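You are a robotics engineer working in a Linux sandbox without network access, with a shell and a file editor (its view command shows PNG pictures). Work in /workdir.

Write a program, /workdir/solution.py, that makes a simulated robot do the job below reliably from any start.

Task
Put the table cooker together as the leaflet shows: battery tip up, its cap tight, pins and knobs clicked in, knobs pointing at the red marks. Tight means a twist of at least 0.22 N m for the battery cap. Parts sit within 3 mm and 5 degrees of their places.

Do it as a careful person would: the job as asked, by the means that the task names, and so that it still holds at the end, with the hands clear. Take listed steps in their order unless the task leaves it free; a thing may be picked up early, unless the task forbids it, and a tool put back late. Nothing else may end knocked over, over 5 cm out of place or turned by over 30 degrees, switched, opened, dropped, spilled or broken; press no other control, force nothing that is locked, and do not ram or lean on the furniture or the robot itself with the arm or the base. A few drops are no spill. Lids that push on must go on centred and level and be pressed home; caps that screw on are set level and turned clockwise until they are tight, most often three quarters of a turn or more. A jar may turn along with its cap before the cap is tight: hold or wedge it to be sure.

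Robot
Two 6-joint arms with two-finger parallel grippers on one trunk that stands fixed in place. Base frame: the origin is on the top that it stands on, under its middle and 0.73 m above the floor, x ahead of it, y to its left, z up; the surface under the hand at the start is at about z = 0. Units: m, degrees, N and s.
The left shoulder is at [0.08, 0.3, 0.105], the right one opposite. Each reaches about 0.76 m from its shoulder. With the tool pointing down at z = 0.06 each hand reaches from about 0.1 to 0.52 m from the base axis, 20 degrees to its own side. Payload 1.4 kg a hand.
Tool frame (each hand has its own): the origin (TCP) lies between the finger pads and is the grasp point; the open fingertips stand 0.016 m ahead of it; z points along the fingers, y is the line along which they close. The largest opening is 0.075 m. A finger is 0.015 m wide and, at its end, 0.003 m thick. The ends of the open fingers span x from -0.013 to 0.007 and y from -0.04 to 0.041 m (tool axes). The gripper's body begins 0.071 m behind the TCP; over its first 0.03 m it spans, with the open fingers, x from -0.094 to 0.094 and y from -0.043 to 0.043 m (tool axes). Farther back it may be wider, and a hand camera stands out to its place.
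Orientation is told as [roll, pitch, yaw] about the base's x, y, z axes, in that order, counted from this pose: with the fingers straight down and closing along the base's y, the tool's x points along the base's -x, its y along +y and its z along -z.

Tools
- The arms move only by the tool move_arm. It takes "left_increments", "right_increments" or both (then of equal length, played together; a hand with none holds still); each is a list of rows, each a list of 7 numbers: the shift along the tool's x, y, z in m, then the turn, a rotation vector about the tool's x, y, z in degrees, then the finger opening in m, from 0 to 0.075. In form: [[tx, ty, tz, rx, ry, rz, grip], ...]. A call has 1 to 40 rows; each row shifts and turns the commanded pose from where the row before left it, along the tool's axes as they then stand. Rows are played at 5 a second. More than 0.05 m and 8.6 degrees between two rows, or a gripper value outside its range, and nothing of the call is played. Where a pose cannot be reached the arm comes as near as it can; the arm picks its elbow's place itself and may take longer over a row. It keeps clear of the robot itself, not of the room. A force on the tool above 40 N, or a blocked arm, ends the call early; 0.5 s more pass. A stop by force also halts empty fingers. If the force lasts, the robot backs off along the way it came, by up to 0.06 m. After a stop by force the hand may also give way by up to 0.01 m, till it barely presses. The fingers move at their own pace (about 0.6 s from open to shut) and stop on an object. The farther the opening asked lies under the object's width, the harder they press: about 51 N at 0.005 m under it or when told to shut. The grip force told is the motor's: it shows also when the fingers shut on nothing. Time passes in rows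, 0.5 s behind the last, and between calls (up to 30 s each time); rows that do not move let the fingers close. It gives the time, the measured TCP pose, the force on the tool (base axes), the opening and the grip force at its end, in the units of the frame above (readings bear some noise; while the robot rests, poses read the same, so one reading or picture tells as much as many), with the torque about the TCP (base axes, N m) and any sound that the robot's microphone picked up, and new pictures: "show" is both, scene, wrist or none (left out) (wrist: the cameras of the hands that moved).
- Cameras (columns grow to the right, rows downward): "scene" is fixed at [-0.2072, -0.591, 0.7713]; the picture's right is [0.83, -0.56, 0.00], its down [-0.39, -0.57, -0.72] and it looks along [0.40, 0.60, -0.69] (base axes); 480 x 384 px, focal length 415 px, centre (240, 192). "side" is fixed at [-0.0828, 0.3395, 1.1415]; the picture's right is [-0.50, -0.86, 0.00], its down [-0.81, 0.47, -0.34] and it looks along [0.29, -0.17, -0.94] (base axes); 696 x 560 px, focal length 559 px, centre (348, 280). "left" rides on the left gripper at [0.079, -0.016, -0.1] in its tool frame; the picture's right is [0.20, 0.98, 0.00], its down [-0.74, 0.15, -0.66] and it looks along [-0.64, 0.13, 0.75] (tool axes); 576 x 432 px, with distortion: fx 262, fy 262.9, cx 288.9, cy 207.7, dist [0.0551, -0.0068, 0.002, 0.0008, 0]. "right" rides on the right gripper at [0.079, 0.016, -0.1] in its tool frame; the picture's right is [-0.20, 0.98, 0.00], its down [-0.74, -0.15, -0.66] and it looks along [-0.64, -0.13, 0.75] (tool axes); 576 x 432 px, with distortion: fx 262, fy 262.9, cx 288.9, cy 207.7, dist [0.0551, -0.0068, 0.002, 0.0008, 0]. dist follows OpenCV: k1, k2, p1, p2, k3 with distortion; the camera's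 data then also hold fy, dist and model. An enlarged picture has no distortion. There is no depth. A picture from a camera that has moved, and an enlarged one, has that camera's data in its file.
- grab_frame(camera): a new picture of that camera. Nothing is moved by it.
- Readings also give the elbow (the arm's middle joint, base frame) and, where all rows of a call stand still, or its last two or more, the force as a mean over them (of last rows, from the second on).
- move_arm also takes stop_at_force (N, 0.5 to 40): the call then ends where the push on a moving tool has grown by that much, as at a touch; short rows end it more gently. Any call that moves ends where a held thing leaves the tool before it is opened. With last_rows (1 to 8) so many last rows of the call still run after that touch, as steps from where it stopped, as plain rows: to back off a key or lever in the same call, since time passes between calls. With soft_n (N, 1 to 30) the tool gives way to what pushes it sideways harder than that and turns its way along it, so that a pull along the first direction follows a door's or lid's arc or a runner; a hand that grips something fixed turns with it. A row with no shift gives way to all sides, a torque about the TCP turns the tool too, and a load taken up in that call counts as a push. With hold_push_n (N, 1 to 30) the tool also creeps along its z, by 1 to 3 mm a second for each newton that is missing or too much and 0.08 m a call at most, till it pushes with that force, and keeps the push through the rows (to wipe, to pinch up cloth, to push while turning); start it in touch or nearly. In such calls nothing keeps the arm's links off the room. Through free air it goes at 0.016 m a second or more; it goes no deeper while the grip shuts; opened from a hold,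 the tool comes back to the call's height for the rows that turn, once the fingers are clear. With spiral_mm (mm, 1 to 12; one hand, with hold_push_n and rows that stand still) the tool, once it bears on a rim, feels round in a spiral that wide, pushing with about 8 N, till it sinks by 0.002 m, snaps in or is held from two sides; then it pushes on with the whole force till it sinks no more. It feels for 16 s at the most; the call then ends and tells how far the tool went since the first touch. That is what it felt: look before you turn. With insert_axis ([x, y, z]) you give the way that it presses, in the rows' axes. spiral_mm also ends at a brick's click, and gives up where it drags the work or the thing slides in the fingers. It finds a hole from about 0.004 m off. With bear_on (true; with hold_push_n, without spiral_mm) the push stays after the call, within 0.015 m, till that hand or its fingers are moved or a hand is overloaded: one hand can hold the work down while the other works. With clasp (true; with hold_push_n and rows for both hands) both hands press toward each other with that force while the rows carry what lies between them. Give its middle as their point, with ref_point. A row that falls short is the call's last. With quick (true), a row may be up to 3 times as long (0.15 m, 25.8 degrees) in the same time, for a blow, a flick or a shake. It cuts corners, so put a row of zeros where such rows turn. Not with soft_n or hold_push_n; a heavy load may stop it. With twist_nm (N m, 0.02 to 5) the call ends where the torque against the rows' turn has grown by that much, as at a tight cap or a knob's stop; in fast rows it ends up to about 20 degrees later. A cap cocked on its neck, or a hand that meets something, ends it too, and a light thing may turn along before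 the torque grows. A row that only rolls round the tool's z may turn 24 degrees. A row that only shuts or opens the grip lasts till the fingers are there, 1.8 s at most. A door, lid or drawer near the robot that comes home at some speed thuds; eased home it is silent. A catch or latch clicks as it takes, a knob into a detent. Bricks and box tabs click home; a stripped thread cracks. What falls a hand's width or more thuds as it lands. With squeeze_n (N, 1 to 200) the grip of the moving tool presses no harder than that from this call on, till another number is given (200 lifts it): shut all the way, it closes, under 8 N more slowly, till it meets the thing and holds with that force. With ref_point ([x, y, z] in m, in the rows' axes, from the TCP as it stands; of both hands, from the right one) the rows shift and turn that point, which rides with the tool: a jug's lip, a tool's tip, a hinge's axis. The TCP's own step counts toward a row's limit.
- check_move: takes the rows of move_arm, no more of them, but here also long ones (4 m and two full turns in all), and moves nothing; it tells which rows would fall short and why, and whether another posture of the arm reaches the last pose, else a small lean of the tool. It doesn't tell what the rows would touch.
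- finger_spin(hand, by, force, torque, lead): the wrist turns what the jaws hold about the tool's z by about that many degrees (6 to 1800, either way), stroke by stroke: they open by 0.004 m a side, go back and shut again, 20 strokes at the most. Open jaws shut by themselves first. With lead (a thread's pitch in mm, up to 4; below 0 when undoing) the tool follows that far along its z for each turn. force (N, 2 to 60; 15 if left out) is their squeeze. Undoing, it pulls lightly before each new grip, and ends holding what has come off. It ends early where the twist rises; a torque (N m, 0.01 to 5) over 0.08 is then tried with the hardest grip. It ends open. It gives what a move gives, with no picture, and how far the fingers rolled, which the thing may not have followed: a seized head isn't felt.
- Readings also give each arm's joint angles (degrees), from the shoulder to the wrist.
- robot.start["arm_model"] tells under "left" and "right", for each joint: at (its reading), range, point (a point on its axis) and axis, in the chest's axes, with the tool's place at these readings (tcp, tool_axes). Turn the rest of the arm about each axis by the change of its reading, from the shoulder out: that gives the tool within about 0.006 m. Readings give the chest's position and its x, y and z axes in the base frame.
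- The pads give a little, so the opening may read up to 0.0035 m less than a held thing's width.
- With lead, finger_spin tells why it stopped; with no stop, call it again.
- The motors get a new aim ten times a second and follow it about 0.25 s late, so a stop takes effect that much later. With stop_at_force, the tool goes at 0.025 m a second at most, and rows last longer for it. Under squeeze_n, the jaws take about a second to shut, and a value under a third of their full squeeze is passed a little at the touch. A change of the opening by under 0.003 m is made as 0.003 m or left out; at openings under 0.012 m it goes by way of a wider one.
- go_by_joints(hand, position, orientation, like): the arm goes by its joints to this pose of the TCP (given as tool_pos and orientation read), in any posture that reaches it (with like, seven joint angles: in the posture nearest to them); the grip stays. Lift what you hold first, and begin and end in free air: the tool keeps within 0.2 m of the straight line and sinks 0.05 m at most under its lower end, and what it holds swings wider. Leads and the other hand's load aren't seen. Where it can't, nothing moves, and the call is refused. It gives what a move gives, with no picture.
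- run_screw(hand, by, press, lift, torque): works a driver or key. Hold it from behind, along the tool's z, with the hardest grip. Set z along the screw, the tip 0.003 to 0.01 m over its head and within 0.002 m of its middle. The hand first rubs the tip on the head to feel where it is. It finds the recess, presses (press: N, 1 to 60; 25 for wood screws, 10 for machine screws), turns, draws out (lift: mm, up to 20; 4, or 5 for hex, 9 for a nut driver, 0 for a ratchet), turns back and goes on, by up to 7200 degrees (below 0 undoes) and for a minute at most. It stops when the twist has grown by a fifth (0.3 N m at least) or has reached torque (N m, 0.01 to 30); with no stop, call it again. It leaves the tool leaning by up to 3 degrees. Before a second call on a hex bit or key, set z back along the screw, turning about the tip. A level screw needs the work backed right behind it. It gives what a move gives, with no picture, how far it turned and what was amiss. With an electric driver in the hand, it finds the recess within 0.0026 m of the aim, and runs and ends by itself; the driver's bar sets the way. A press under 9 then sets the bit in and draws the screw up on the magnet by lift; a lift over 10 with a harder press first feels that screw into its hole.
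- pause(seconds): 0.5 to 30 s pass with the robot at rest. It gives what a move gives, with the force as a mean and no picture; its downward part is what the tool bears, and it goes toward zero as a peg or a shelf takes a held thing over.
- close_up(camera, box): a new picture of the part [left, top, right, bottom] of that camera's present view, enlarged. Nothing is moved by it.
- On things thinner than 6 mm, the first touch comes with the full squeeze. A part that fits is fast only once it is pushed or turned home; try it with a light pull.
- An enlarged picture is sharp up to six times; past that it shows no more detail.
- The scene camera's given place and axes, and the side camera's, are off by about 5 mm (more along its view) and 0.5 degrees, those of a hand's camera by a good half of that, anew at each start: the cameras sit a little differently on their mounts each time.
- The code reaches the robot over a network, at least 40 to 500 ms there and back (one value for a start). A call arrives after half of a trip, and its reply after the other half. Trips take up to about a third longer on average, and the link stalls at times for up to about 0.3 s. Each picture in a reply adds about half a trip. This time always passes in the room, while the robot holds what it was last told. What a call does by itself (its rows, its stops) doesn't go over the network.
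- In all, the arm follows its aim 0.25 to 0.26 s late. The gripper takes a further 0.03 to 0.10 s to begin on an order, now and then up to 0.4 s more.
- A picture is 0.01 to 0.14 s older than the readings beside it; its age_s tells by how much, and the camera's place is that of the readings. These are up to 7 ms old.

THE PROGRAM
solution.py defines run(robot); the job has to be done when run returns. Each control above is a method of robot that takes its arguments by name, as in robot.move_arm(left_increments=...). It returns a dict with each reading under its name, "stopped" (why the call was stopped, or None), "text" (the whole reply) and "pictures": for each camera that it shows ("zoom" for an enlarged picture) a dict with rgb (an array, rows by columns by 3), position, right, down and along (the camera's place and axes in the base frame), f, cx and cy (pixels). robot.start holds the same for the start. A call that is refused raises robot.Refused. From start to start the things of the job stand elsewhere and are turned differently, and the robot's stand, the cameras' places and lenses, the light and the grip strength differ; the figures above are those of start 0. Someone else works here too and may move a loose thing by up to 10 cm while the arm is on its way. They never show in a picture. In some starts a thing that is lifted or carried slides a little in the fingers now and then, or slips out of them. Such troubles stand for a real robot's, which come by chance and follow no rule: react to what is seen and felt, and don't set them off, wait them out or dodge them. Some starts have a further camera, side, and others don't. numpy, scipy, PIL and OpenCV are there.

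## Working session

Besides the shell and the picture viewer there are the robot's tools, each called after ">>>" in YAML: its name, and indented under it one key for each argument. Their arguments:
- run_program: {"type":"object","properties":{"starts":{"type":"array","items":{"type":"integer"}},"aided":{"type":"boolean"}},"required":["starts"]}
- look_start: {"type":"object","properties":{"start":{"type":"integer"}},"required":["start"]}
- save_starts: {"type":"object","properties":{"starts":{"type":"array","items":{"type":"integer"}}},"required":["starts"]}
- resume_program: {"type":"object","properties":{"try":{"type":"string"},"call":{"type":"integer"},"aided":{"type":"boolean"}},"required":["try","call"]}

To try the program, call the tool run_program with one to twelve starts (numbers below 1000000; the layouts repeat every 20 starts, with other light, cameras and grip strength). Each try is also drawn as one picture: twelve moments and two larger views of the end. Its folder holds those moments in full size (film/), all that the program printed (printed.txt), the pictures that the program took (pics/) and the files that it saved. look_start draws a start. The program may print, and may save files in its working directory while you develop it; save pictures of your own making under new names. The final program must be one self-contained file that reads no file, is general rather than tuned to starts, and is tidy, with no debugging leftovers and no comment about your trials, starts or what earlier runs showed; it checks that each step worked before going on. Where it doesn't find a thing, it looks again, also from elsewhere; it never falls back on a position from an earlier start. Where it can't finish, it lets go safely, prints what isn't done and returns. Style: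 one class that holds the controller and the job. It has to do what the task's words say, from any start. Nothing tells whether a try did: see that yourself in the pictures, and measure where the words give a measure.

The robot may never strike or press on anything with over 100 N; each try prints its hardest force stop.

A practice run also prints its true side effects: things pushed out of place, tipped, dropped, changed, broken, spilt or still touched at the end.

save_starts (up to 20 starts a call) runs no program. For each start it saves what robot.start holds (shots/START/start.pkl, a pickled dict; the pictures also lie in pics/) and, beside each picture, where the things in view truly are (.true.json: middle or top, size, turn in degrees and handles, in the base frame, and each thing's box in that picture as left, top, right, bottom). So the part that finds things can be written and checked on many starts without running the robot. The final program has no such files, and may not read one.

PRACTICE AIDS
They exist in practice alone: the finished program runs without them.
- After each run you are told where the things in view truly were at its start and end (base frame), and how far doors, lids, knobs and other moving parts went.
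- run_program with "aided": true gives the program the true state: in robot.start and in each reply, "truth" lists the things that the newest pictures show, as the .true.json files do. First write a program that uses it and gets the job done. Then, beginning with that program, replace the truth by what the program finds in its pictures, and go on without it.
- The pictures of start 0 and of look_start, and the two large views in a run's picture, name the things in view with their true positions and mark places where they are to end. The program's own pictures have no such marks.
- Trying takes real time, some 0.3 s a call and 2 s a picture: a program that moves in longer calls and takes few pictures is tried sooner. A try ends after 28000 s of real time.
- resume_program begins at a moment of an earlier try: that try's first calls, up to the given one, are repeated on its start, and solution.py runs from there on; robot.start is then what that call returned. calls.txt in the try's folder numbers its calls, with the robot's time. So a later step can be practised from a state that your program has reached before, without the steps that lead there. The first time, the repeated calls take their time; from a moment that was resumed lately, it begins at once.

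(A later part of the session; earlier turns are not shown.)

```bash
cd /workdir/dev; cat src/9b_handle.py
```

```text
    # ------------------------------------------------------------ measuring at close range

    def zoom(self, arm, kind, T, margin):
        """An enlarged view of a thing and its surroundings."""
        around = margin * np.vstack([np.eye(3), -np.eye(3)])
        return self.picture(arm, (apply(T, SKINS[kind][:, :3])[:, None] + around).reshape(-1, 3))

    def sight_part(self, arm, part, T, reach):
        """Where a loose part that should be near T is; None if it is not there."""
        doubt = None
        if part.kind == 'pot rest' and T[2, 2] > .99:
            # A standing rest shows only its edge, so its distance is taken from what it stands in.
            T, doubt = self.sight_seat(arm, part.T, part.kind), spread(.4, 2)
        elif part.kind not in PINS and abs(T[2, 1 if part.kind == 'pot rest' else 2]) < .9999:
            doubt = spread(6, 5, pose(p=middle_of(part.kind)))
        view = self.zoom(arm, part.kind, T, reach)
        found = self.match(view, part.kind, look_alikes(part.kind, T), reach, self.scenery(arm, [part]), doubt)
        return found.T if found.score > RECOGNISED else None

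    def sight_load(self, arm):
        """Measure how the part sits in the fingers, where it may have swung or slid."""
        kind, pads = arm.part.kind, shift(z=.012)
        view = self.zoom(arm, kind, self.tool(arm) @ arm.hold, .014)
        tool, hand = self.tool(arm), self.scenery(arm, [arm.part])[-1:]
        doubt = (spread(.5, (3, 6, 1.5), inv(arm.anchor) @ pads)
                 + spread((0, 0, 1.2), 0, pose((tool @ arm.anchor)[:3, :3].T)))
        found = self.match(view, kind, [tool @ arm.anchor], .008, hand, doubt)
        if found.score < .75:
            drop, roll, pitch = np.array(list(product(range(0, 19, 3), (-8, 0, 8), range(-24, 25, 8)))).T
            slips = raised(tool, -drop * MM) @ pads @ turn(0, roll * DEG) @ turn(1, pitch * DEG) @ inv(pads)
            again = self.match(view, kind, slips @ arm.anchor, .003, hand, doubt)
            found = again if again.merit > found.merit + .045 else found
        if found.score < RECOGNISED:
            raise RuntimeError(f'the {kind} is not in the hand as it should be')
        if apart(kind, tool @ arm.anchor, found.T, 2 * MM, 4 * DEG):
            arm.anchor = inv(tool) @ found.T
            found = fit(view, SHAPES[kind], found.T, found.T, doubt, hand, (2, 1.5, 1.3))
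        arm.hold = inv(tool) @ found.T

    def sight_seat(self, arm, seat, kind):
        """Where a seat is, as this camera sees the cooker or the rack and what is already on it."""
        def together(things):
            return [s for thing in things for s in moved(SHAPES[thing.kind], inv(base.T) @ thing.T)]

        if kind == 'pot rest' and seat[2, 3] < .03:
            base = self.rack
            built = hosts = [base] + [part for part in self.things() if part.kind == kind and part.T[2, 2] > .99
                                      and norm((part.T - base.T)[:3, 3]) < 2 * RACK_PITCH]
        else:
            # Pan, guard, rests and cap have play, so the last word goes to what holds the part.
            base = self.cooker
            built = [base] + [part for part in self.parts if part.done]
            hosts = [thing for thing in built
                     if (thing.kind == 'wind guard' if kind == 'pot rest' else thing.kind not in LOOSE + ('cap',))]
        view = self.zoom(arm, kind, seat, max(.075 - np.ptp(SKINS[kind][:, 0]) / 2, .015))
        solids, scenery, frame = together(built), self.scenery(arm, built), inv(base.T) @ seat
        starts = [T for _, T in slide(view, solids, base.T, .07 * view.f[0], scenery, count=2)] + [base.T, *base.seen]
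        rough = max((fit(view, solids, T, base.T, spread((5, 5, 2), (.35, .35, 1), frame), scenery, (7, 5, 3, 2, 1.3))
                     for T in starts), key=lambda f: f.score, default=None)
        if not rough or rough.score < .35:
            raise RuntimeError(f'the seat of the {kind} is not to be seen')
        base.seen = [rough.T]
        scenery.append((together(without(built, hosts)), rough.T))
        doubt, widths = spread((1, 1, .4), (.15, .15, .7), frame), (4, 3, 2, 1.3, 1)
        if kind == 'pot rest' and base is self.cooker:
            doubt, widths = spread((2, 2, .4), (.15, .15, 2), frame), (9, 6, *widths)
        return fit(view, together(hosts), rough.T, rough.T, doubt, scenery, widths).T @ frame

    # ------------------------------------------------------------ picking up

    def hover(self, move, tools):
        """Bring the open fingers over the first of some tool poses, all of which must be in reach."""
        arm, arm.grip = move.arm, move.grasp.opening
        if not self.travel(arm, inverse(arm.root, raised(tools[0], move.source.rise))[0], 4, tools):
            raise RuntimeError(f'the {arm.side} arm cannot get to the {move.source.part.name}')

    def approach(self, move):
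        """Bring the open fingers round a part; gives its pose as seen from there, or None if things have moved."""
        arm, part, rise = move.arm, move.source.part, move.source.rise
        tool = inv(part.T) @ move.take @ move.grasp.T
        self.hover(move, [part.T @ tool])
        seen = self.sight_part(arm, part, part.T, .022)
        if self.has_moved(part, part.T, seen) or self.hemmed_in(move, laid_down(part.kind, seen), tool):
            return None
        for height, tolerance, limit in ((.65 * rise, 2 * MM, 8 * MM), (2 * MM, 2.5 * MM, 5 * MM)):
            if norm(self.settle(arm, raised(seen @ tool, height), tolerance, 2)[:3]) > limit:
                raise RuntimeError(f'the fingers do not get round the {part.name}')
        earlier, seen = seen, self.sight_part(arm, part, seen, .008)
        if self.has_moved(part, earlier, seen):
            self.withdraw(arm, rise)
            return None
        self.settle(arm, seen @ tool, .8 * MM, 3)
        return seen

    def hemmed_in(self, move, seen, tool):
        """Measure the loose parts beside the fingers' way from the same place; tells whether they block it."""
        def gap(other):
            return (distance(SHAPES[other.kind], apply(inv(other.T), balls[:, :3])) - balls[:, 3]).min()

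        arm, part = move.arm, move.source.part
        balls = np.vstack(place_balls(raised(seen @ tool, np.linspace(0, move.source.rise, 9)), hand_balls(arm.grip)))
        near = [other for other in self.things([part]) if other.kind in LOOKS and not other.done and gap(other) < .012]
        for other in near:
            found = self.sight_part(arm, other, other.T, .018)
            other.T = other.T if found is None else laid_down(other.kind, found)
        blocked = any(gap(other) < -self.daring - MM for other in near)
        part.T = seen if blocked else part.T
        return blocked

    def has_moved(self, part, expected, seen):
        """Whether a part is gone from where it was expected, which is then noted."""
        if seen is not None and not apart(part.kind, expected, seen, .014, 8 * DEG):
            return False
        part.last, part.T, part.done = expected, None if seen is None else laid_down(part.kind, seen), False
        return True

    def close_on(self, arm, grasp):
        """Shut the fingers, and make sure that they have met the part."""
        self.set_grip(arm, 0)
        if not -4 * MM < self.opening(arm) - grasp.width < 2 * MM:
            raise RuntimeError('the fingers have missed the part')

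    def pick(self, move):
        """Take a part as planned; tells whether it was there."""
        arm, part, grasp = move.arm, move.source.part, move.grasp
        seen = self.approach(move)
        if seen is None:
            return False
        hold = inv(self.tool(arm)) @ seen @ inv(part.T) @ move.take
        self.close_on(arm, grasp)
        arm.part, arm.grasp = part, grasp
        arm.hold = arm.anchor = shift(y=-(hold @ grasp.T)[1, 3]) @ hold
        self.withdraw(arm, move.source.rise)
        self.sight_load(arm)
        return True

    def withdraw(self, arm, rise):
        """Draw the open fingers off a part, or lift it straight up; one that holds fast is left where it is."""
        tool, heights, part = self.tool(arm), np.linspace(rise, 0, 12), arm.part
        tools = shift(z=heights) @ tool if part else raised(tool, heights)
        goal = tools[np.argmax(self.postures(arm, tools)[1] > -2 * DEG)]
        with suppress(RuntimeError):
            self.ease(arm, goal, speed=.04, rows=3)
        if part and norm((goal - self.tool(arm))[:3, 3]) > (.035 if part.kind in BIG else .015):
            self.let_go(arm)
            part.T = self.tool(arm) @ arm.hold
            part.done = part.kind in PINS + KNOBS and sits_right(part.kind, self.seat_of(part), part.T)
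            self.withdraw(arm, rise)
            raise RuntimeError(f'the {part.name} is caught')

    # ------------------------------------------------------------ putting down and putting in

    def put(self, move):
        """Bring the held part to its planned place and let go of it there; tells whether it stays as it should."""
        arm, part = move.arm, move.arm.part
        move = self.carry(move)
        if move.target.role == 'stage':
            self.set_down(arm, move.put)
        else:
            self.insert(arm, move.put)
        snaps = part.kind in PINS + KNOBS
        part.T, part.done = move.put, snaps and move.final
        self.let_go(arm)
        self.withdraw(arm, move.target.rise)
        sits = move.target.role == 'stage' or snaps or self.check_seat(arm, part)
        part.done = sits and move.final
        return sits

    def carry(self, move):
        """Bring the held part over its place, planning anew if it has slid or the way is barred; gives the move."""
        def has_slid():
            return apart(kind, inv(move.grasp.T), arm.hold, 5 * MM, 6 * DEG)

        def barely_held():
            return move.final and kind in PINS and bite(arm.hold) < 2 * MM

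        arm, kind, arrived = move.arm, move.arm.part.kind, True
        for _ in range(5):
            if has_slid() or barely_held() or not arrived:
                move = self.plan_held(arm, move.final and not barely_held())
            tool = move.put @ inv(arm.hold)
            above = shift(z=move.target.rise) @ tool
            arrived = self.travel(arm, inverse(arm.root, above)[0], 4, [tool])
            if arrived:
                if norm((self.tool(arm) - above)[:3, 3]) > .022:
                    raise RuntimeError(f'the {kind} has caught on something')
                self.sight_load(arm)
                if not (has_slid() or barely_held()):
                    return move
        raise RuntimeError(f'the {kind} cannot be brought to its place')

    def height(self, arm, place):
        """How far the held part is above a place."""
        return (self.tool(arm) @ arm.hold - place)[2, 3]

    def lower(self, arm, place, height, **options):
        """Aim the held part at a height above a place; tells how high it stays."""
        self.ease(arm, shift(z=height) @ place @ inv(arm.hold), **options)
        return self.height(arm, place)

    def set_down(self, arm, place):
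        """Lower the held part until the table bears it."""
        self.settle(arm, shift(z=.012) @ place @ inv(arm.hold), 1.5 * MM, 2)
        for height in np.arange(6, -20, -4) * MM:
            if self.lower(arm, place, height, rows=5) > height + 2.5 * MM:
                return

    def relax(self, arm):
        """Take the strain off the hand."""
        self.move(arm, interpolate(arm.aim, arm.reading + arm.sag, .01, 3 * DEG))

    def let_go(self, arm):
        self.relax(arm)
        self.set_grip(arm, arm.grasp.release)
        arm.part = None

    def insert(self, arm, seat):
        """Line the held part up over its seat and ease it home."""
        kind = arm.part.kind
        engage, home, push = FITS[kind] * np.array([MM, MM, 1])
        home = max(home, arm.grasp.drop + 2.5 * MM)
        seen, self.snapped = self.sight_seat(arm, seat, kind), False
        self.settle(arm, shift(z=clear_height(kind) + .016) @ seen @ inv(arm.hold), 3 * MM, 2)
        for attempt in range(3):
            self.settle(arm, shift(z=engage + 6 * MM) @ seen @ inv(arm.hold), 1.5 * MM, 2)
            self.sight_load(arm)
            seen = self.sight_seat(arm, seat, kind)
            self.settle(arm, shift(z=engage + 3 * MM) @ seen @ inv(arm.hold), .6 * MM)
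            height = self.feed(arm, seen, engage, min(home, engage / 2))
            if -5.5 * MM < height < home and (not push or self.press(arm, push + 5 * attempt)) or push and self.snapped:
                return
            if abs(height - engage) < 6 * MM and kind not in PINS:
                self.touch_up(arm, engage - height)
            self.lower(arm, seen, engage + 6 * MM, speed=.03, rows=1)
            self.realign(arm)
        raise RuntimeError(f'the {kind} does not go in')

    def touch_up(self, arm, rise):
        """Slide the held part's estimate along the line of sight to the height that was felt."""
        ray = (arm.hold - arm.mount)[:3, 3]
        arm.hold = arm.anchor = pose(p=ray * rise / (self.tool(arm)[2, :3] @ ray)) @ arm.hold

    def feed(self, arm, seat, engage, sunk):
        """Ease the held part down step by step, coaxing it where it is held up too high; tells how high it stays."""
        kind, floor = arm.part.kind, arm.grasp.drop or -9 * MM
        aim = height = engage + MM
        coaxings = 0 if kind == 'cap' else 3
        for _ in range(16):
            gliding = 6.5 * MM < height < engage - 4 * MM
            aim = max(max(height - .01, 3 * MM) if gliding else min(aim, height) - 3.5 * MM, floor)
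            height = self.lower(arm, seat, aim, speed=.015, rows=7)
            if height > aim + (MM if kind in PINS else 3 * MM):
                way_in = self.coax(arm, seat, height) if coaxings and height > sunk else None
                if way_in is None or kind in PINS:
                    break
                seat, aim, coaxings = way_in, self.height(arm, seat), coaxings - 1
            if aim <= floor:
                break
        return self.height(arm, seat)

    def coax(self, arm, seat, height):
        """Bear lightly on a part that is held up, then try it round about; gives the place where it sinks, or None."""
        borne = self.lower(arm, seat, height, rows=7, force=4)
        if borne < height - 1.7 * MM:
            return seat
        x, y = (self.tool(arm) @ arm.mount - seat)[:2, 3]
        for place in pose(p=apply(turn(2, np.arctan2(y, x)), PROBES)) @ seat:
            self.lower(arm, place, height + 2 * MM, rows=5)
            if self.lower(arm, place, height - 2.5 * MM, rows=7) < height - 1.5 * MM:
                return place
            # A pin's socket is sprung, and gives way only under some force.
            if arm.part.kind in PINS and self.lower(arm, place, height, rows=7, force=4) < borne - MM:
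                return place
        return None

    def press(self, arm, push):
        """Push the held part straight down, harder and harder; tells whether it has snapped in."""
        for force in np.arange(8, min(push, 33) + 1, 5):
            aim = arm.reading + arm.sag + self.lead(arm, force)
            if self.snapped or not self.play(arm, np.vstack([interpolate(arm.aim, aim, .008, 2.5 * DEG)[1:], aim])):
                break
        self.relax(arm)
        return self.snapped

    def sight_seated(self, arm, part):
        """Where a part that was put in is, as seen against its seat; None if it is not there."""
        seat = self.sight_seat(arm, part.T, part.kind)
        view, drift = self.zoom(arm, part.kind, seat, .012), seat @ inv(part.T)
        scenery = [(S, drift @ T) for S, T in self.scenery(arm, [part])[:-1]] + self.scenery(arm)[-1:]
        doubt = spread((.4, .4, 2) if part.kind == 'pot rest' else 2, 3)
        found = self.match(view, part.kind, [seat], .008, scenery, doubt)
        # One picture tells distance poorly, so a small error along the line of sight does not count.
        expected, seen = [apply(T, middle_of(part.kind)) - view.T[:3, 3] for T in (seat, found.T)]
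        back = expected / norm(expected) * np.clip(norm(expected) - norm(seen), -.008, .004)
        return inv(drift) @ pose(p=back) @ found.T if found.score > RECOGNISED else None

    def check_seat(self, arm, part):
        """Whether a part that was put in sits right, if need be by a look from elsewhere; if not, note where it is."""
        found = None
        for again in (False, True):
            with suppress(RuntimeError):
                camera = again and self.look_at(apply(part.T, SKINS[part.kind][:, :3]), [part])
                found = self.sight_seated(camera or arm, part)
            if found is not None and sits_right(part.kind, part.T, found):
                part.T = upright(found, part.T[2, 3]) if part.kind in LOOSE else part.T
                return True
        part.last, part.T = part.T, found
        return False

    # ------------------------------------------------------------ screwing the cap down

    def tighten(self, move):
        """Screw the cap down; one that jams early or never takes is left loose, to be set on anew."""
        arm, cap, rise = move.arm, move.source.part, move.source.rise
        self.hover(move, cap.T @ move.arc[[0, -1]])
        move.neck = self.sight_seat(arm, cap.T, cap.kind)
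        self.settle(arm, raised(move.neck @ move.arc[0], .65 * rise), 2 * MM, 2)
        self.ease(arm, move.neck @ move.arc[0], speed=.04, rows=3)
        resisted = self.screw(move, move.arc, CAP_TWIST, CAP_TURNS)
        self.cap_tight = cap.done = resisted and self.cap_turns > .75
        if resisted and not self.cap_tight:
            self.screw(move, move.arc[::-1], 2 * CAP_TWIST, -.25)
        self.cap_turns = 0
        self.withdraw(arm, rise)

    def screw(self, move, arc, twist, goal):
        """Turn the cap about its neck, stroke by stroke, up to a count of turns; tells whether it held out before."""
        arm, cap, resisted = move.arm, move.source.part, 0
        while resisted < 2 and self.cap_turns / goal < 1:
            self.regrip(move, arc)
            start = self.tool(arm)
            if not self.sweep(arm, move.neck @ arc, 2, twist_nm=twist) and 'torque' not in str(self.reply['stopped']):
                raise RuntimeError('the hand was held up in turning the cap')
            turned = -yaw_of(self.tool(arm) @ inv(start))
            resisted = resisted + 1 if self.reply['stopped'] and abs(turned) < 12 * DEG else 0
            self.cap_turns += turned / (2 * np.pi)
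            cap.T = pose(cap.T[:3, :3], self.seat_of(cap)[:3, 3] - Z * CAP_PITCH * np.clip(self.cap_turns, 0, 2))
            self.relax(arm)
            self.set_grip(arm, move.grasp.opening)
        return resisted == 2

    def regrip(self, move, arc):
        """Take the open fingers back to the start of a stroke and shut them on the cap, centred on its neck."""
        arm, cap = move.arm, move.source.part
        place = norm(offset(self.tool(arm), move.neck @ arc)[:, 3:], axis=1).argmin()
        if place > 3:
            self.sweep(arm, move.neck @ arc[place::-3])
        for _ in range(3):
            self.settle(arm, move.neck @ arc[0], MM, 2)
            earlier, move.neck = move.neck, self.sight_seat(arm, cap.T, cap.kind)
            if norm((move.neck - earlier)[:2, 3]) < MM:
                break
        self.close_on(arm, move.grasp)

    # ------------------------------------------------------------ the job

    def recover(self):
        """After a mishap: note what was lost, get clear, put down what is still held, and draw back."""
        for arm in self.arms:
            if arm.part and self.opening(arm) < max(arm.grasp.width - 4 * MM, .8 * MM):
                arm.part.last, arm.part.T, arm.part = self.tool(arm) @ arm.hold, None, None
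            if not self.parked(arm):
                with suppress(RuntimeError):
                    self.relax(arm)
                    if not arm.part and not arm.grip:
                        self.set_grip(arm, min(self.opening(arm) + .012, OPEN))
                    self.withdraw(arm, .03)
            if arm.part:
                self.put(self.plan_held(arm, False))
            self.park(arm)

    def advance(self, part):
        """Take a part one move nearer to its seat, or screw it down there."""
        if part.T is None:
            self.find_again(part)
            seat = self.seat_of(part)
            if part.kind not in PINS + KNOBS and not apart(part.kind, seat, part.T, MM, DEG):
                part.done = self.check_seat(self.left if self.parked(self.right) else self.right, part)
                return
        move = self.plan_turning(part) if part.done else self.plan(part)
        if not move:
            part.last, part.T = part.T, None
            raise RuntimeError(f'the hands cannot get at the {part.name}')
        twin = move.source.part
        if twin.kind == part.kind:
            twin.T, part.T, move.source.part = part.T, twin.T, part
        T, went_well = move.take, False
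        try:
            if part.done:
                self.tighten(move)
                went_well = True
            elif self.pick(move):
                T = move.put
                went_well = self.put(move)
        finally:
            if not went_well:
                self.setbacks[twin.kind].append(T @ move.grasp.T)

    def finished(self, part):
        return part.done and (part.kind != 'cap' or self.cap_tight)

    def fit_part(self, part):
        """Get one part to its seat, trying again where something goes amiss."""
        trouble = 'it does not sit right'
        if part.kind == 'pot rest':
            self.choose_seat(part)
        for _ in range(16):
            try:
                if any(arm.part for arm in self.arms):
                    self.recover()
                self.advance(part)
            except RuntimeError as mishap:
                trouble = mishap
                with suppress(RuntimeError):
                    self.recover()
            if self.finished(part):
                return
        raise RuntimeError(f'the {part.name} could not be fitted: {trouble}')

    def clear_hands(self):
        """Put down what is still held and draw both hands away."""
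        for arm in self.arms:
            if arm.part:
                with suppress(RuntimeError):
                    self.recover()
            with suppress(RuntimeError):
                self.park(arm)

    def run(self):
        try:
            self.prepare()
            self.survey()
            for part in self.parts:
                self.fit_part(part)
        except (RuntimeError, LookupError) as trouble:
            print(f'Stopped: {trouble}.')
        self.clear_hands()
        left_over = [part.name for part in self.parts if not self.finished(part)]
        print('Not done: ' + ', '.join(left_over) + '.' if left_over else 'The cooker is put together.')


def run(robot):
    CookerJob(robot).run()
```

```bash
cd /workdir/dev; cat src/8_search.py; cat src/6_class.py
```

```text
    # ------------------------------------------------------------ finding the things

    def open_table(self, view, screened=True):
        """Mask of the pixels in which nothing that is known hides the table."""
        pixels = grid((1.5, view.size[0]), (1.5, view.size[1]), 3)[..., :2]
        points = on_level(view, pixels, 3 * MM).reshape(-1, 3)
        free = apply(inv(self.room.T), points)[:, 0] > (-TABLE_DEPTH if self.room.screens else -.74)
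        free[free] = self.visible(view.arm, view.reading + view.arm.zero, points[free], screened=screened)
        free = cv2.erode(free.reshape(pixels.shape[:2]).T.astype(np.uint8), np.ones((3, 3)))
        return cv2.resize(free, view.size, interpolation=cv2.INTER_NEAREST)

    def add_to_chart(self, view):
        """Enter a wide view in the chart of the table; tells how sharply it shows each cell, and which are wood."""
        rays = CELLS - view.T[:3, 3]
        pixels = project(view, rays @ view.T[:3, :3])
        shown = inside(view, pixels, 4) & (sample(self.open_table(view, False), pixels) > 0)
        sharpness = shown * -rays[..., 2] / norm(rays, axis=2) ** 3 * .3 ** 2
        wood, blue = colour_at(view, pixels) == 0, sample(shades(view)[..., 2], pixels) - view.wood[2]
        self.chart += sharpness[..., None] ** 2 * np.stack([np.ones_like(blue), wood, blue], -1)
        return sharpness, wood

    def redraw_chart(self):
        """Chart all wide views anew; tells which cells are still worth a look."""
        self.chart[:], interest = 0, 1
        for view in self.wide_views:
            view.T = forward(view.arm.root, view.reading + view.arm.zero) @ view.arm.mount
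            sharpness, wood = self.add_to_chart(view)
            interest = interest * np.exp(-3 * sharpness * cv2.erode(wood.astype(np.uint8), np.ones((3, 3))))
        return interest

    def measure_room(self):
        """Find the walls and the leaflets in the chart."""
        weight = self.chart[..., 0] + 1e-9
        corner = find_corner(self.chart[..., 2] / weight, weight > 1e-4)
        if corner is not None:
            paper = np.where(weight > 1e-4, 1 - self.chart[..., 1] / weight, .8)
            self.room.T, self.room.screens = corner, WALLS + find_leaflets(paper, corner, self.cooker.T)

    def measure_clutter(self):
        """For each cell, the distance to what stands on the table and is no part of the job."""
        self.redraw_chart()
        self.measure_room()
        self.room.solids = self.room.screens or self.room.solids
        weight, wood, _ = np.moveaxis(self.chart, -1, 0)
        strange, cells = (weight > .01) & (wood < .15 * weight), CELLS.reshape(-1, 3)
        for solids, T in [(self.room.solids, self.room.T)] + [(SHAPES[t.kind], t.T) for t in self.things()]:
            strange &= (distance(solids, apply(inv(T), cells)) > .022).reshape(strange.shape)
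        # Beyond the outermost part, whatever was not seen to be bare may hold another job's things.
        outermost = min(corners(SHAPES[thing.kind], thing.T)[:, 1].min() for thing in self.things())
        strange |= ((CELLS[..., 1] < outermost - .025) & (wood < .6 * weight + 1e-4)
                    & (norm((CELLS - self.right.root[:3, 3])[..., :2], axis=2) > .17))
        strange &= CELLS[..., 0] > self.room.T[0, 3] - TABLE_DEPTH
        strange = cv2.morphologyEx(strange.astype(np.uint8), cv2.MORPH_OPEN, np.ones((4, 4)))
        self.clutter = (np.minimum(cv2.distanceTransform(1 - strange, cv2.DIST_L2, 5), 99) - 1) * 5 * MM

    def missing(self):
        return [part for part in self.parts if part.T is None]

    def survey(self):
        """Find the walls, the rack, all parts and what else stands about."""
        interest = self.redraw_chart()
        self.measure_room()
        self.search(interest + .02, self.parts, 36)
        self.measure_clutter()
        self.wide_views, self.headroom = [], HEADROOM

    def search(self, interest, wanted, count):
        """Go through so many views, the most promising first, until the wanted parts are found."""
        arm, self.examined = self.left if self.parked(self.right) else self.right, []
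        for _ in range(count):
            if self.room.screens and all(part.T is not None for part in wanted):
                return
            x, y, _ = np.moveaxis(CELLS @ self.room.T[:3, :3] - self.room.T[:3, 3] @ self.room.T[:3, :3], -1, 0)
            worth = interest / (1 + (norm(CELLS - self.cooker.T[:3, 3], axis=2) / .6) ** 8)
            worth *= (x < 0) & (y < 0) & (x > -TABLE_DEPTH) if self.room.screens else 1
            arm, q = self.best_view(worth, arm)
            if not self.visit(arm, q):
                continue
            view = self.wide_view(arm)
            sharpness, wood = self.add_to_chart(view)
            if self.clutter is None:
                self.measure_room()
            self.name_blobs(view)
            if self.clutter is not None:
                self.search_patches(view, *wanted)
            interest = interest * np.exp(-np.where(wood, 3, .8) * np.minimum(sharpness, 1))

    def best_view(self, worth, busy):
        """The arm and posture that show the most of the cells that are worth a look."""
        cells = CELLS.reshape(-1, 3)
        cells = cells[self.random.choice(len(cells), 1500, p=worth.ravel() / worth.sum())] + 2 * MM * Z
        cells = cells[in_sight([(SHAPES[t.kind], t.T) for t in self.things()] + [(BASE_PLATES, np.eye(4))]
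                               + [(self.room.screens, self.room.T)], cells, 9 * Z)][:250]
        options = []
        for arm in self.arms:
            for q, eye in zip(*self.viewpoints(arm, cells, .2, .45, 45, 25)):
                rays = cells - eye[:3, 3]
                gain = self.visible(arm, q, cells) @ np.minimum(-rays[:, 2] ** 3 / norm(rays, axis=1) ** 5 * .1, 1)
                options.append((gain * (1 if arm is busy else .6), arm, q))
        return max(options, key=lambda option: option[0])[1:]

    def name_blobs(self, view):
        """Take a closer look at the unknown patches of colour that may be missing parts."""
        labels, found = np.where(self.open_table(view), colours(view), 0), []
        if self.rack.T is None and (labels == COLOURS.index('brown')).sum() > 300:
            self.find_rack(view)
        for group in (['brass', 'blue'], ['copper', 'red'], ['dark'], ['light'], ['light', 'dark']):
            for blob in blobs(view, np.isin(labels, [COLOURS.index(c) for c in group])):
                blob.kinds = {kind for kind, (colour, width) in LOOKS.items() if colour in group
                              and .7 * width < blob.width < 1.3 * width + 7 * MM and blob.length < 1.5 * width + .06}
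                found.append(blob)
        for blob in sorted(found, key=lambda blob: -blob.bare):
            wanted = blob.kinds & {part.kind for part in self.missing()}
            earlier = [seen_in is view for place, kinds, seen_in in self.examined
                       if wanted <= kinds and norm(place - blob.centre) < .3 * blob.width + 8 * MM]
            if wanted and not any(earlier) and len(earlier) < 3:
                box = blob.centre + (.6 * blob.length + .015) * np.vstack([np.eye(3), -np.eye(3)])
                found = self.identify(self.picture(view.arm, box), blob.centre, blob.kinds)
                self.examined.append((blob.centre, set(LOOKS) if found else blob.kinds, view))
                if found:
                    self.note(found.kind, laid_down(found.kind, found.T), found.merit)

    def note(self, kind, T, merit):
        """Enter a find; of two finds in one place the better one stands."""
        for thing in self.things():
            if overlap(thing, Record(kind=kind, T=T)):
                if thing.done or thing.merit > merit:
                    return
                thing.T = None
        for part in [part for part in self.missing() if part.kind == kind][:1]:
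            part.T, part.merit = T, merit

    def find_rack(self, view):
        """Enter the rack if the picture shows it with a rest in each of its slots."""
        rough = self.find_large(view, FULL_RACK, .5)
        if rough.score < .3:
            return
        starts, hand = rough.T @ shift(np.arange(-1, 2) * RACK_PITCH), self.scenery(view.arm)[-1:]
        close = self.picture(view.arm, np.vstack([corners(FULL_RACK, T) for T in starts]))
        finds = [fit(close, FULL_RACK, T, upright(T), spread((9, 9, 2), (.7, .7, 4)), hand, (7, 5, 3, 2, 1.3, 1))
                 for T in starts]
        for found in finds:
            scenery = hand + [(SHAPES['rack'], found.T)]
            found.filled = min(likeness(close, SHAPES['pot rest'], T, scenery) for T in found.T @ RACK_SLOTS)
        found = max(finds, key=lambda f: f.score + f.filled)
        if found.score > .5 and found.filled > .38:
            self.rack.T = upright(found.T)
            for part in self.things([self.cooker, self.rack]):
                part.T = None if overlap(part, self.rack) else part.T
            for T in self.rack.T @ RACK_SLOTS:
                self.note('pot rest', T, 1)

    def identify(self, view, centre, kinds):
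        """Which of the kinds of part lies at the centre, and how."""
        pixel, finds = project(view, apply(inv(view.T), centre)), []
        scenery = self.scenery(view.arm, [part for part in self.parts if part.kind in LOOKS and not part.done])
        for kind in sorted(kinds):
            middles = apply(poses := lying_poses(kind), middle_of(kind)[None])[:, 0]
            guesses = [pose(p=on_level(view, pixel, middle[2]) - middle) @ T for T, middle in zip(poses, middles)]
            reach = .1 * LOOKS[kind][1] + .012
            finds.append(self.match(view, kind, guesses, reach, scenery, first_sight=True))
        best = max(finds, key=lambda found: found.merit)
        whole = inside(view, project(view, apply(inv(view.T) @ best.T, SKINS[best.kind][:, :3]))).mean()
        return best if best.merit > (.6 if best.kind in PINS else .52) and whole > .75 else None

    def match(self, view, kind, guesses, reach, scenery, doubt=None, first_sight=False):
        """The best fit of a part within reach of the guessed poses; by default it rests at their height."""
        solids, middle, eye = SHAPES[kind], middle_of(kind), view.T[:3, 3]
        scale = view.f[0] / norm(apply(guesses[0], middle) - eye)
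        widths = np.maximum((7, 5, 3, 2, 1.5, 1.3), scale * (.35 if kind == 'cap' else .15) * MM)
        starts = [(score, T, guess) for guess in guesses
                  for score, T in slide(view, solids, guess, reach * scale, scenery, count=1 + (len(guesses) < 3))]
        finds = []
        for _, T, guess in sorted(starts, key=lambda start: -start[0])[:4 + len(guesses) // 16]:
            old, ray = apply(guess, middle), apply(T, middle) - eye
            if doubt is None:
                T = pose(p=eye + ray * (old - eye)[2] / ray[2] - old) @ guess
                slack = spread((10, 10, 8 if first_sight and kind in PINS else 2.5), (.7, .7, 15),
                               inv(T) @ pose(p=apply(T, middle)))
                slack += spread(0, (3, 3, 0), pose(p=middle)) * (kind in PINS)
                finds.append(fit(view, solids, T, T, slack, scenery, widths))
            else:
                finds.append(fit(view, solids, pose(p=eye + ray - old) @ guess, guess, doubt, scenery, widths))
            finds[-1].T = unturned(kind, finds[-1].T, guess)
        return best_find(view, kind, finds, scenery, 0 if first_sight else .6)


    # ------------------------------------------------------------ finding a lost part

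    def find_again(self, part):
        """Look for a part that is not where it was, first round its last place, then farther and farther off."""
        last = (self.cooker.T if part.last is None else part.last)[:3, 3]
        self.headroom, self.hints = HIGH_HEADROOM, []
        for radius, count in ((0, 2), (.06, 4), (.11, 8), (.4, 25)):
            for point in last + radius * turn(2, np.linspace(0, 2 * np.pi, 6)[:5 if radius else 2])[:, :3, 0]:
                if part.T is None and (not radius or self.over_cooker(point, .02)):
                    self.search_round(part, point)
            self.search(np.exp(-norm((CELLS - last)[..., :2], axis=2) / (.06 + radius)) + 1e-3, [part], count)
        self.headroom = HEADROOM
        if part.T is None:
            raise LookupError(f'the {part.name} is nowhere to be seen')

    def over_cooker(self, point, margin):
        return distance(SHAPES['cooker'], apply(inv(self.cooker.T), np.r_[point[:2], TOP * MM][None]))[0] < margin

    def search_round(self, part, point):
        """Look for a lost part round a point, whether it is in a seat or has fallen."""
        kind, spot = part.kind, np.r_[point[:2], .08 if self.over_cooker(point, .02) else .02]
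        cloud = spot + grid((-.05, .051), (-.05, .051), .02).reshape(-1, 3) * (1.8 if kind in BIG else 1)
        if not (arm := self.look_at(cloud)):
            return
        view = self.picture(arm, np.vstack([cloud + side * size_of(kind) / 2 for side in (*np.eye(3), *-np.eye(3))]))
        if seats := [T for T in self.seats_for(part) if norm((T[:3, 3] - spot)[:2]) < .06]:
            self.consider(part, self.match(view, kind, seats, .012, self.scenery(arm), spread(5, 4), True), .58)
        if part.T is None:
            self.consider(part, self.match_fallen(view, kind, spot, .07 + .3 * size_of(kind)), .68)

    def seats_for(self, part):
        return [site.T for site in self.stages(part)] if part.kind == 'pot rest' else [self.seat_of(part)]

    def consider(self, part, found, good):
        """Take a fit for a lost part if it is a good one, or a fair one with which an earlier view agrees."""
        if found.merit > .5:
            place = apply(found.T, middle_of(part.kind))
            agreed = any(norm(place - hint) < .012 and then is not self.reply for hint, then in self.hints)
            if found.merit > good or agreed:
                seats = (T for T in self.seats_for(part) if not apart(part.kind, T, found.T, .012, 7 * DEG))
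                part.T = next(seats, laid_down(part.kind, found.T))
            self.hints.append((place, self.reply))

    def search_patches(self, view, part):
        """Take a closer look at the unknown patches of a lost part's colour."""
        size, colour = size_of(part.kind), COLOURS.index(LOOKS.get(part.kind, ['dark'])[0])
        for blob in blobs(view, self.open_table(view) & (colours(view) == colour)):
            if (part.T is None and .4 * size < blob.length < 1.5 * size + .03 and blob.width > 4 * MM
                    and on_chart(self.clutter, blob.centre[None])[0] > 0):
                box = blob.centre + (.7 * size + .02) * np.vstack([np.eye(3), -np.eye(3)])
                close = self.picture(view.arm, box)
                self.consider(part, self.match_fallen(close, part.kind, blob.centre, .02 + .4 * size), .68)

    def match_fallen(self, view, kind, spot, reach):
        """The best fit of a part that may lie in any way within reach of a spot, on the table or on the cooker."""
< truncated lines 243-361 >
...6), sag=np.zeros(6),
                      told_root=SHOULDER[side], root=SHOULDER[side], told_mount=mount, mount=mount,
                      lens=make_view(picture, mount), wood=None, grip=OPEN,
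                      park=PARK * [1 if side == 'left' else -1, 1, 1, 1, 1, 1],
                      part=None, hold=None, anchor=None, grasp=None, barred=[], cooker_sights=[], finger_sights=[])

    # ------------------------------------------------------------ readings and pictures

    def call(self, control, **arguments):
        try:
            reply = getattr(self.robot, control)(**arguments)
        except self.robot.Refused as refusal:
            raise RuntimeError(f'{control} was refused: {refusal}') from None
        if 'left_tool_pos' in reply:
            self.reply = reply
            for arm in self.arms:
                arm.reading = read_joints(reply, arm.side)
        self.snapped |= any(sound in str(reply.get('heard')) for sound in ('snap', 'click'))
        return reply

    def joints(self, arm):
        return arm.reading + arm.zero

    def tool(self, arm):
        return forward(arm.root, self.joints(arm))

    def opening(self, arm):
        return self.reply[arm.side + '_opening']

    def other(self, arm):
        return self.right if arm is self.left else self.left

    def picture(self, arm, points=None):
        """A view from the hand's camera, enlarged round the points if there are any."""
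        if points is None:
            picture = self.call('grab_frame', camera=arm.side)['pictures'][arm.side]
        else:
            size = arm.lens.size
            pixels = np.clip(project(arm.lens, apply(inv(self.tool(arm) @ arm.mount), points)), 0, size)
            half = size * np.clip((np.ptp(pixels, axis=0) / size).max() / 2, 1 / 12, .5)
            middle = np.clip((pixels.min(0) + pixels.max(0)) / 2, half, size - half)
            frame = np.r_[middle - half, middle + half].round().astype(int).tolist()
            picture = self.call('close_up', camera=arm.side, box=frame)['pictures']['zoom']
        arm.reading = inverse(arm.told_root, told_pose(picture) @ inv(arm.told_mount))[0]
        view = make_view(picture, self.tool(arm) @ arm.mount, arm.wood)
        view.arm, view.reading = arm, arm.reading
        return view

    # ------------------------------------------------------------ what is in the way

    def things(self, skip=()):
        """All that is known to stand on the table or to sit on the cooker."""
        placed = [thing for thing in (self.cooker, self.rack, *self.parts) if thing.T is not None]
        return without(placed, [*skip, *(arm.part for arm in self.arms)])

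    def scenery(self, arm, skip=()):
        """Solids and poses of the things, the hand and what it holds."""
        tool = self.tool(arm)
        found = [(SHAPES[thing.kind], thing.T) for thing in self.things(skip)]
        found.append((finger_shapes(self.opening(arm)) + [PALM], tool))
        if arm.part and without([arm.part], skip):
            found.append((SHAPES[arm.part.kind], tool @ arm.hold))
        return found

    def arm_balls(self, arm, q=None):
        frames = links(arm.root, self.joints(arm) if q is None else q)
        return np.concatenate([place_balls(T, balls) for T, balls in zip(frames, LINK_BALLS)], -2)

    def robot_balls(self, arm):
        """The pole and the other arm."""
        other = self.other(arm)
        fingers = place_balls(self.tool(other), np.array([[-.015, 0, -.02, .06]]))
        return np.vstack([POLE, np.vstack([self.arm_balls(other), fingers]) + [0, 0, 0, .02]])

    def gaps(self, arm, q, opening, load=None, skip=()):
        """For postures and each ball of links, fingers, hand and load: its gap to anything, and its height."""
        frames = links(arm.root, q)
        hand = hand_balls(opening) if load is None else np.vstack([hand_balls(opening), load])
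        balls = np.concatenate([place_balls(T, B) for T, B in zip(frames, LINK_BALLS[:-1] + [hand])][:0:-1], 1)
        flat = balls.reshape(-1, 4)
        gap = np.minimum(self.room_at(flat[:, :3], skip) - flat[:, 3], ball_gap(flat, self.robot_balls(arm)))
        gap = gap.reshape(len(q), -1)
        gap[:, -1] = np.minimum(gap[:, -1], own_gap(q - arm.zero) + 3 * MM)
        for barred in arm.barred:
            gap[:, -1] = np.minimum(gap[:, -1], .15 * (norm((q - barred) * JOINT_WEIGHT, axis=1) - .2))
        return gap, (balls[..., 2] - balls[..., 3])[:, :-len(LINK_BALLS[1])]

    def clearance(self, arm, q, opening, load=None, skip=()):
        """For each posture, the least gap to anything and the least height over the table."""
        return [values.min(1) for values in self.gaps(arm, q, opening, load, skip)]

    def room_at(self, points, skip=()):
        """How far points are from the room and from all that stands on the table."""
        gap = np.minimum(distance(self.room.solids, apply(inv(self.room.T), points)), distance(BASE_PLATES, points))
        for thing in self.things(skip):
            span = corners(SHAPES[thing.kind], thing.T)
            away = box_distance(span.min(0), span.max(0), points)
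            near = away < np.minimum(gap, .08)
            if near.any():
                away[near] = distance(SHAPES[thing.kind], apply(inv(thing.T), points[near]))
            gap = np.minimum(gap, away)
        if self.clutter is not None:
            gap = np.minimum(gap, np.hypot(on_chart(self.clutter, points), np.maximum(points[:, 2] - .1, 0)))
        return gap

    def load(self, arm):
        return place_balls(arm.hold, SKINS[arm.part.kind]) if arm.part else None

    # ------------------------------------------------------------ moving

    def rows(self, arm, aims):
        """The increments that take the commanded pose through joint postures."""
        poses = forward(arm.told_root, np.vstack([arm.aim, aims]))
        steps = offset(poses[:-1], poses[1:])
        return np.c_[steps[:, :3], steps[:, 3:] / DEG, np.full(len(steps), arm.grip)].tolist()

    def play(self, arm, aims, **options):
        """Command a row of joint postures; tells whether they all ran."""
        aims = np.clip(aims, JOINT_MIN, JOINT_MAX)
        for first in range(0, len(aims), 40):
            batch = aims[first:first + 40]
            reply = self.call('move_arm', **{arm.side + '_increments': self.rows(arm, batch)}, **options)
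            fell_short = 'out of reach' in reply['text']
            arm.aim = arm.reading if reply['stopped'] or fell_short else batch[-1]
            if fell_short:
                self.realign(arm)
            if reply['stopped'] or fell_short and abs(arm.reading - batch[-1]).max() > 5 * DEG:
                return False
        return True

    def in_reach(self, arm, aims):
        """Ask whether the arm would follow postures; the first that it would not is barred from now on."""
        aims = np.array(aims)[np.unique(np.linspace(0, len(aims) - 1, 40).round().astype(int))]
        text = self.call('check_move', **{arm.side + '_increments': self.rows(arm, aims)})['text']
        short = re.search(r'short: row (\d+)', text)
        if short:
            arm.barred.append(aims[int(short[1]) - 1] + arm.zero)
        return not short

    def realign(self, arm):
        """Give the commanded pose anew as a whole, since increments let it drift."""
        T = forward(arm.told_root, arm.aim)
        angles = Rotation.from_matrix((T @ inv(DOWN))[:3, :3]).as_euler('xyz', degrees=True)
        with suppress(RuntimeError):
            self.call('go_by_joints', hand=arm.side, position=T[:3, 3].tolist(), orientation=angles.tolist(),
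                      like=self.reply[arm.side + '_joint angles'])

    def move(self, arm, aims, **options):
        if not self.play(arm, aims, **options):
            raise RuntimeError(f'the {arm.side} arm was held up: {self.reply["stopped"] or "out of reach"}')

    def paced(self, arm, postures):
        """Aims along straight joint paths through true postures, slowing at each."""
        aims = [arm.aim]
        for q in postures:
            end = q - arm.zero + arm.sag
            count = int(1.3 * len(interpolate(aims[-1], end, .04, 7.5 * DEG))) + 1
            pace = np.minimum(np.minimum(np.arange(count) + 1, count - np.arange(count)), max(count / 5, 1))
            aims += list(aims[-1] + (end - aims[-1]) * (np.cumsum(pace) / pace.sum())[:, None])
        return aims[1:]

    def route(self, arm, goal):
        """Postures on a free way to the goal, the shortest through a lazily checked road map; None if there is none."""
        start, opening, load = self.joints(arm), max(self.opening(arm), arm.grip), self.load(arm)
        ends = np.array([start, goal])
        end_gaps, end_heights = self.clearance(arm, ends, opening, load)
        end_points = forward(arm.root, ends)[:, :3, 3]

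        def free(q):
            gap, height = self.clearance(arm, q, opening, load)
            away = norm((forward(arm.root, q)[:, None, :3, 3] - end_points)[..., :2], axis=2)
            return ((gap > np.minimum((end_gaps - 2 * MM - .2 * abs(end_gaps) + .2 * away).min(1), .018))
                    & (height > np.minimum((end_heights - 2 * MM + .6 * away).min(1), self.headroom)))

        nodes, checked = ends, {}
        for scatter in (0, .2, .35, .6, .9, .9):
            if scatter:
                mix = self.random.choice([0, 1, .3, .5, .7], (70, 1))
                fresh = start + mix * (goal - start) + scatter * self.random.normal(size=(70, 6))
                fresh[:, 1:4] += (PARK - fresh)[:, 1:4] * self.random.uniform(0, scatter, (70, 1))
                fresh = np.clip(fresh, JOINT_MIN + 3 * DEG, JOINT_MAX - 3 * DEG)
                nodes = np.vstack([nodes, fresh[self.well_posed(arm, fresh) & free(fresh)]])
            lengths = norm((nodes[:, None] - nodes) * JOINT_WEIGHT, axis=2) + .15
            for _ in range(120):
                for edge in [edge for edge, ok in checked.items() if not ok]:
                    lengths[edge] = lengths[edge[::-1]] = 0
                before, path = dijkstra(lengths, indices=1, return_predecessors=True)[1], [0]
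                if before[0] < 0:
                    break
                while path[-1] != 1:
                    path.append(before[path[-1]])
                for edge in zip(path, path[1:]):
                    if edge not in checked:
                        q = interpolate(*nodes[list(edge)], .012, 6 * DEG)
                        checked[edge] = self.well_posed(arm, q).all() and free(q[::4]).all() and free(q).all()
                    if not checked[edge]:
                        break
                else:
                    return nodes[path[1:]]
        return None

    def lead(self, arm, force):
        """How far the joints must be led for the hand or its load to push straight down."""
        return force * push_lead(arm.root, self.joints(arm), arm.hold[:3, 3] if arm.part else np.zeros(3))

    def aims_for(self, arm, tools, slack, force=0.):
        """Aims through tool poses, each joint led by a multiple of its dead band that slack gives for the postures."""
        q, room = self.postures(arm, tools)
        if room[-1] < -3 * DEG:
            raise RuntimeError(f'the {arm.side} arm does not reach that far')
        aims = q - arm.zero + arm.sag + slack(q) * dead_band(q[-1]) + self.lead(arm, force)
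        return np.vstack([interpolate(arm.aim, aims[0], .03, 7 * DEG)[1:-1], aims])

    def sweep(self, arm, tools, force=0., **options):
        """Go smoothly through tool poses, with each joint led ahead of its friction; tells whether all rows ran."""
        def ahead(q):
            pace = np.gradient(q, axis=0)
            return np.tanh(4 * pace / (abs(pace).max(0) + .02 * DEG))
        return self.play(arm, self.aims_for(arm, tools, ahead, force), **options)

    def jiggle(self, arm, tools, sizes, force=0.):
        """Go through tool poses with a slight shake that frees the joints."""
        self.move(arm, self.aims_for(arm, tools, lambda q: shake(sizes), force), quick=True)

    def ease(self, arm, target, speed=.02, rows=11, force=0.):
        """Go straight to a tool pose with a shake that dies away over so many rows."""
        start = forward(arm.root, arm.aim + arm.zero - arm.sag)
        way = offset(start, target)
        count = int(max(norm(way[:3]) / (.2 * speed), norm(way[3:]) / (2 * DEG))) + 1
        tools = nudge(start, way * np.minimum(np.arange(1, count + rows + 2) / count, 1)[:, None])
        self.jiggle(arm, tools, np.r_[np.full(count, 2.5), np.linspace(2.5, 1.1, rows), 0], force)

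    def settle(self, arm, target, tolerance, tries=3):
        """Bring the tool, or the part in it, to rest within a tolerance, learning how the joints sag."""
        goal, point = inverse(arm.root, target)[0], arm.hold if arm.part else np.eye(4)
        for _ in range(tries):
            self.ease(arm, target, speed=.04)
            error = offset(self.tool(arm) @ point, target @ point)
            miss = ((target - self.tool(arm)) @ point)[:3, 3]
            arm.sag = np.clip(arm.sag + .6 * (goal - self.joints(arm)), -DEG, DEG)
            if max(norm(miss * [1, 1, .4]), .04 * norm(error[3:])) < tolerance:
                break
        return error

    def set_grip(self, arm, opening):
        arm.grip = opening
        self.move(arm, [arm.aim])

    def well_posed(self, arm, q):
        """Which postures the arm will really take when it is told their tool poses."""
        again, room = inverse(arm.root, forward(arm.root, q))
        return (room > -4 * DEG) & (abs(again - q).max(-1) < 1e-4)

    def travel(self, arm, goal, rest=2, beyond=()):
        """Go to a posture with the other arm out of the way; tells whether it and the poses beyond are in reach."""
        self.park(self.other(arm))
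        self.realign(arm)
        return self.make_way(arm, goal, rest, [inverse(arm.root, T)[0] - arm.zero for T in beyond])

    def make_way(self, arm, goal, rest=0, beyond=()):
        for _ in range(4):
            postures = self.route(arm, goal)
            if postures is None:
                break
            aims = self.paced(arm, postures)
            if self.in_reach(arm, [*aims, *beyond]):
                self.move(arm, aims + aims[-1:] * rest)
                return True
            if norm((arm.barred[-1] - goal) * JOINT_WEIGHT) < .25:
                break
        return False

    def parked(self, arm):
        return abs(self.joints(arm) - arm.park).max() < 6 * DEG

    def park(self, arm):
        if not (self.parked(arm) or self.make_way(arm, arm.park)):
            raise RuntimeError(f'the {arm.side} arm cannot draw back')

    def postures(self, arm, tools):
        """True joint angles for tool poses, and the room left at the joint limits."""
        q, room = inverse(arm.root, tools)
        return q, np.minimum(room + 3 * DEG, np.minimum(q - arm.zero - JOINT_MIN, JOINT_MAX - q + arm.zero).min(-1))
```

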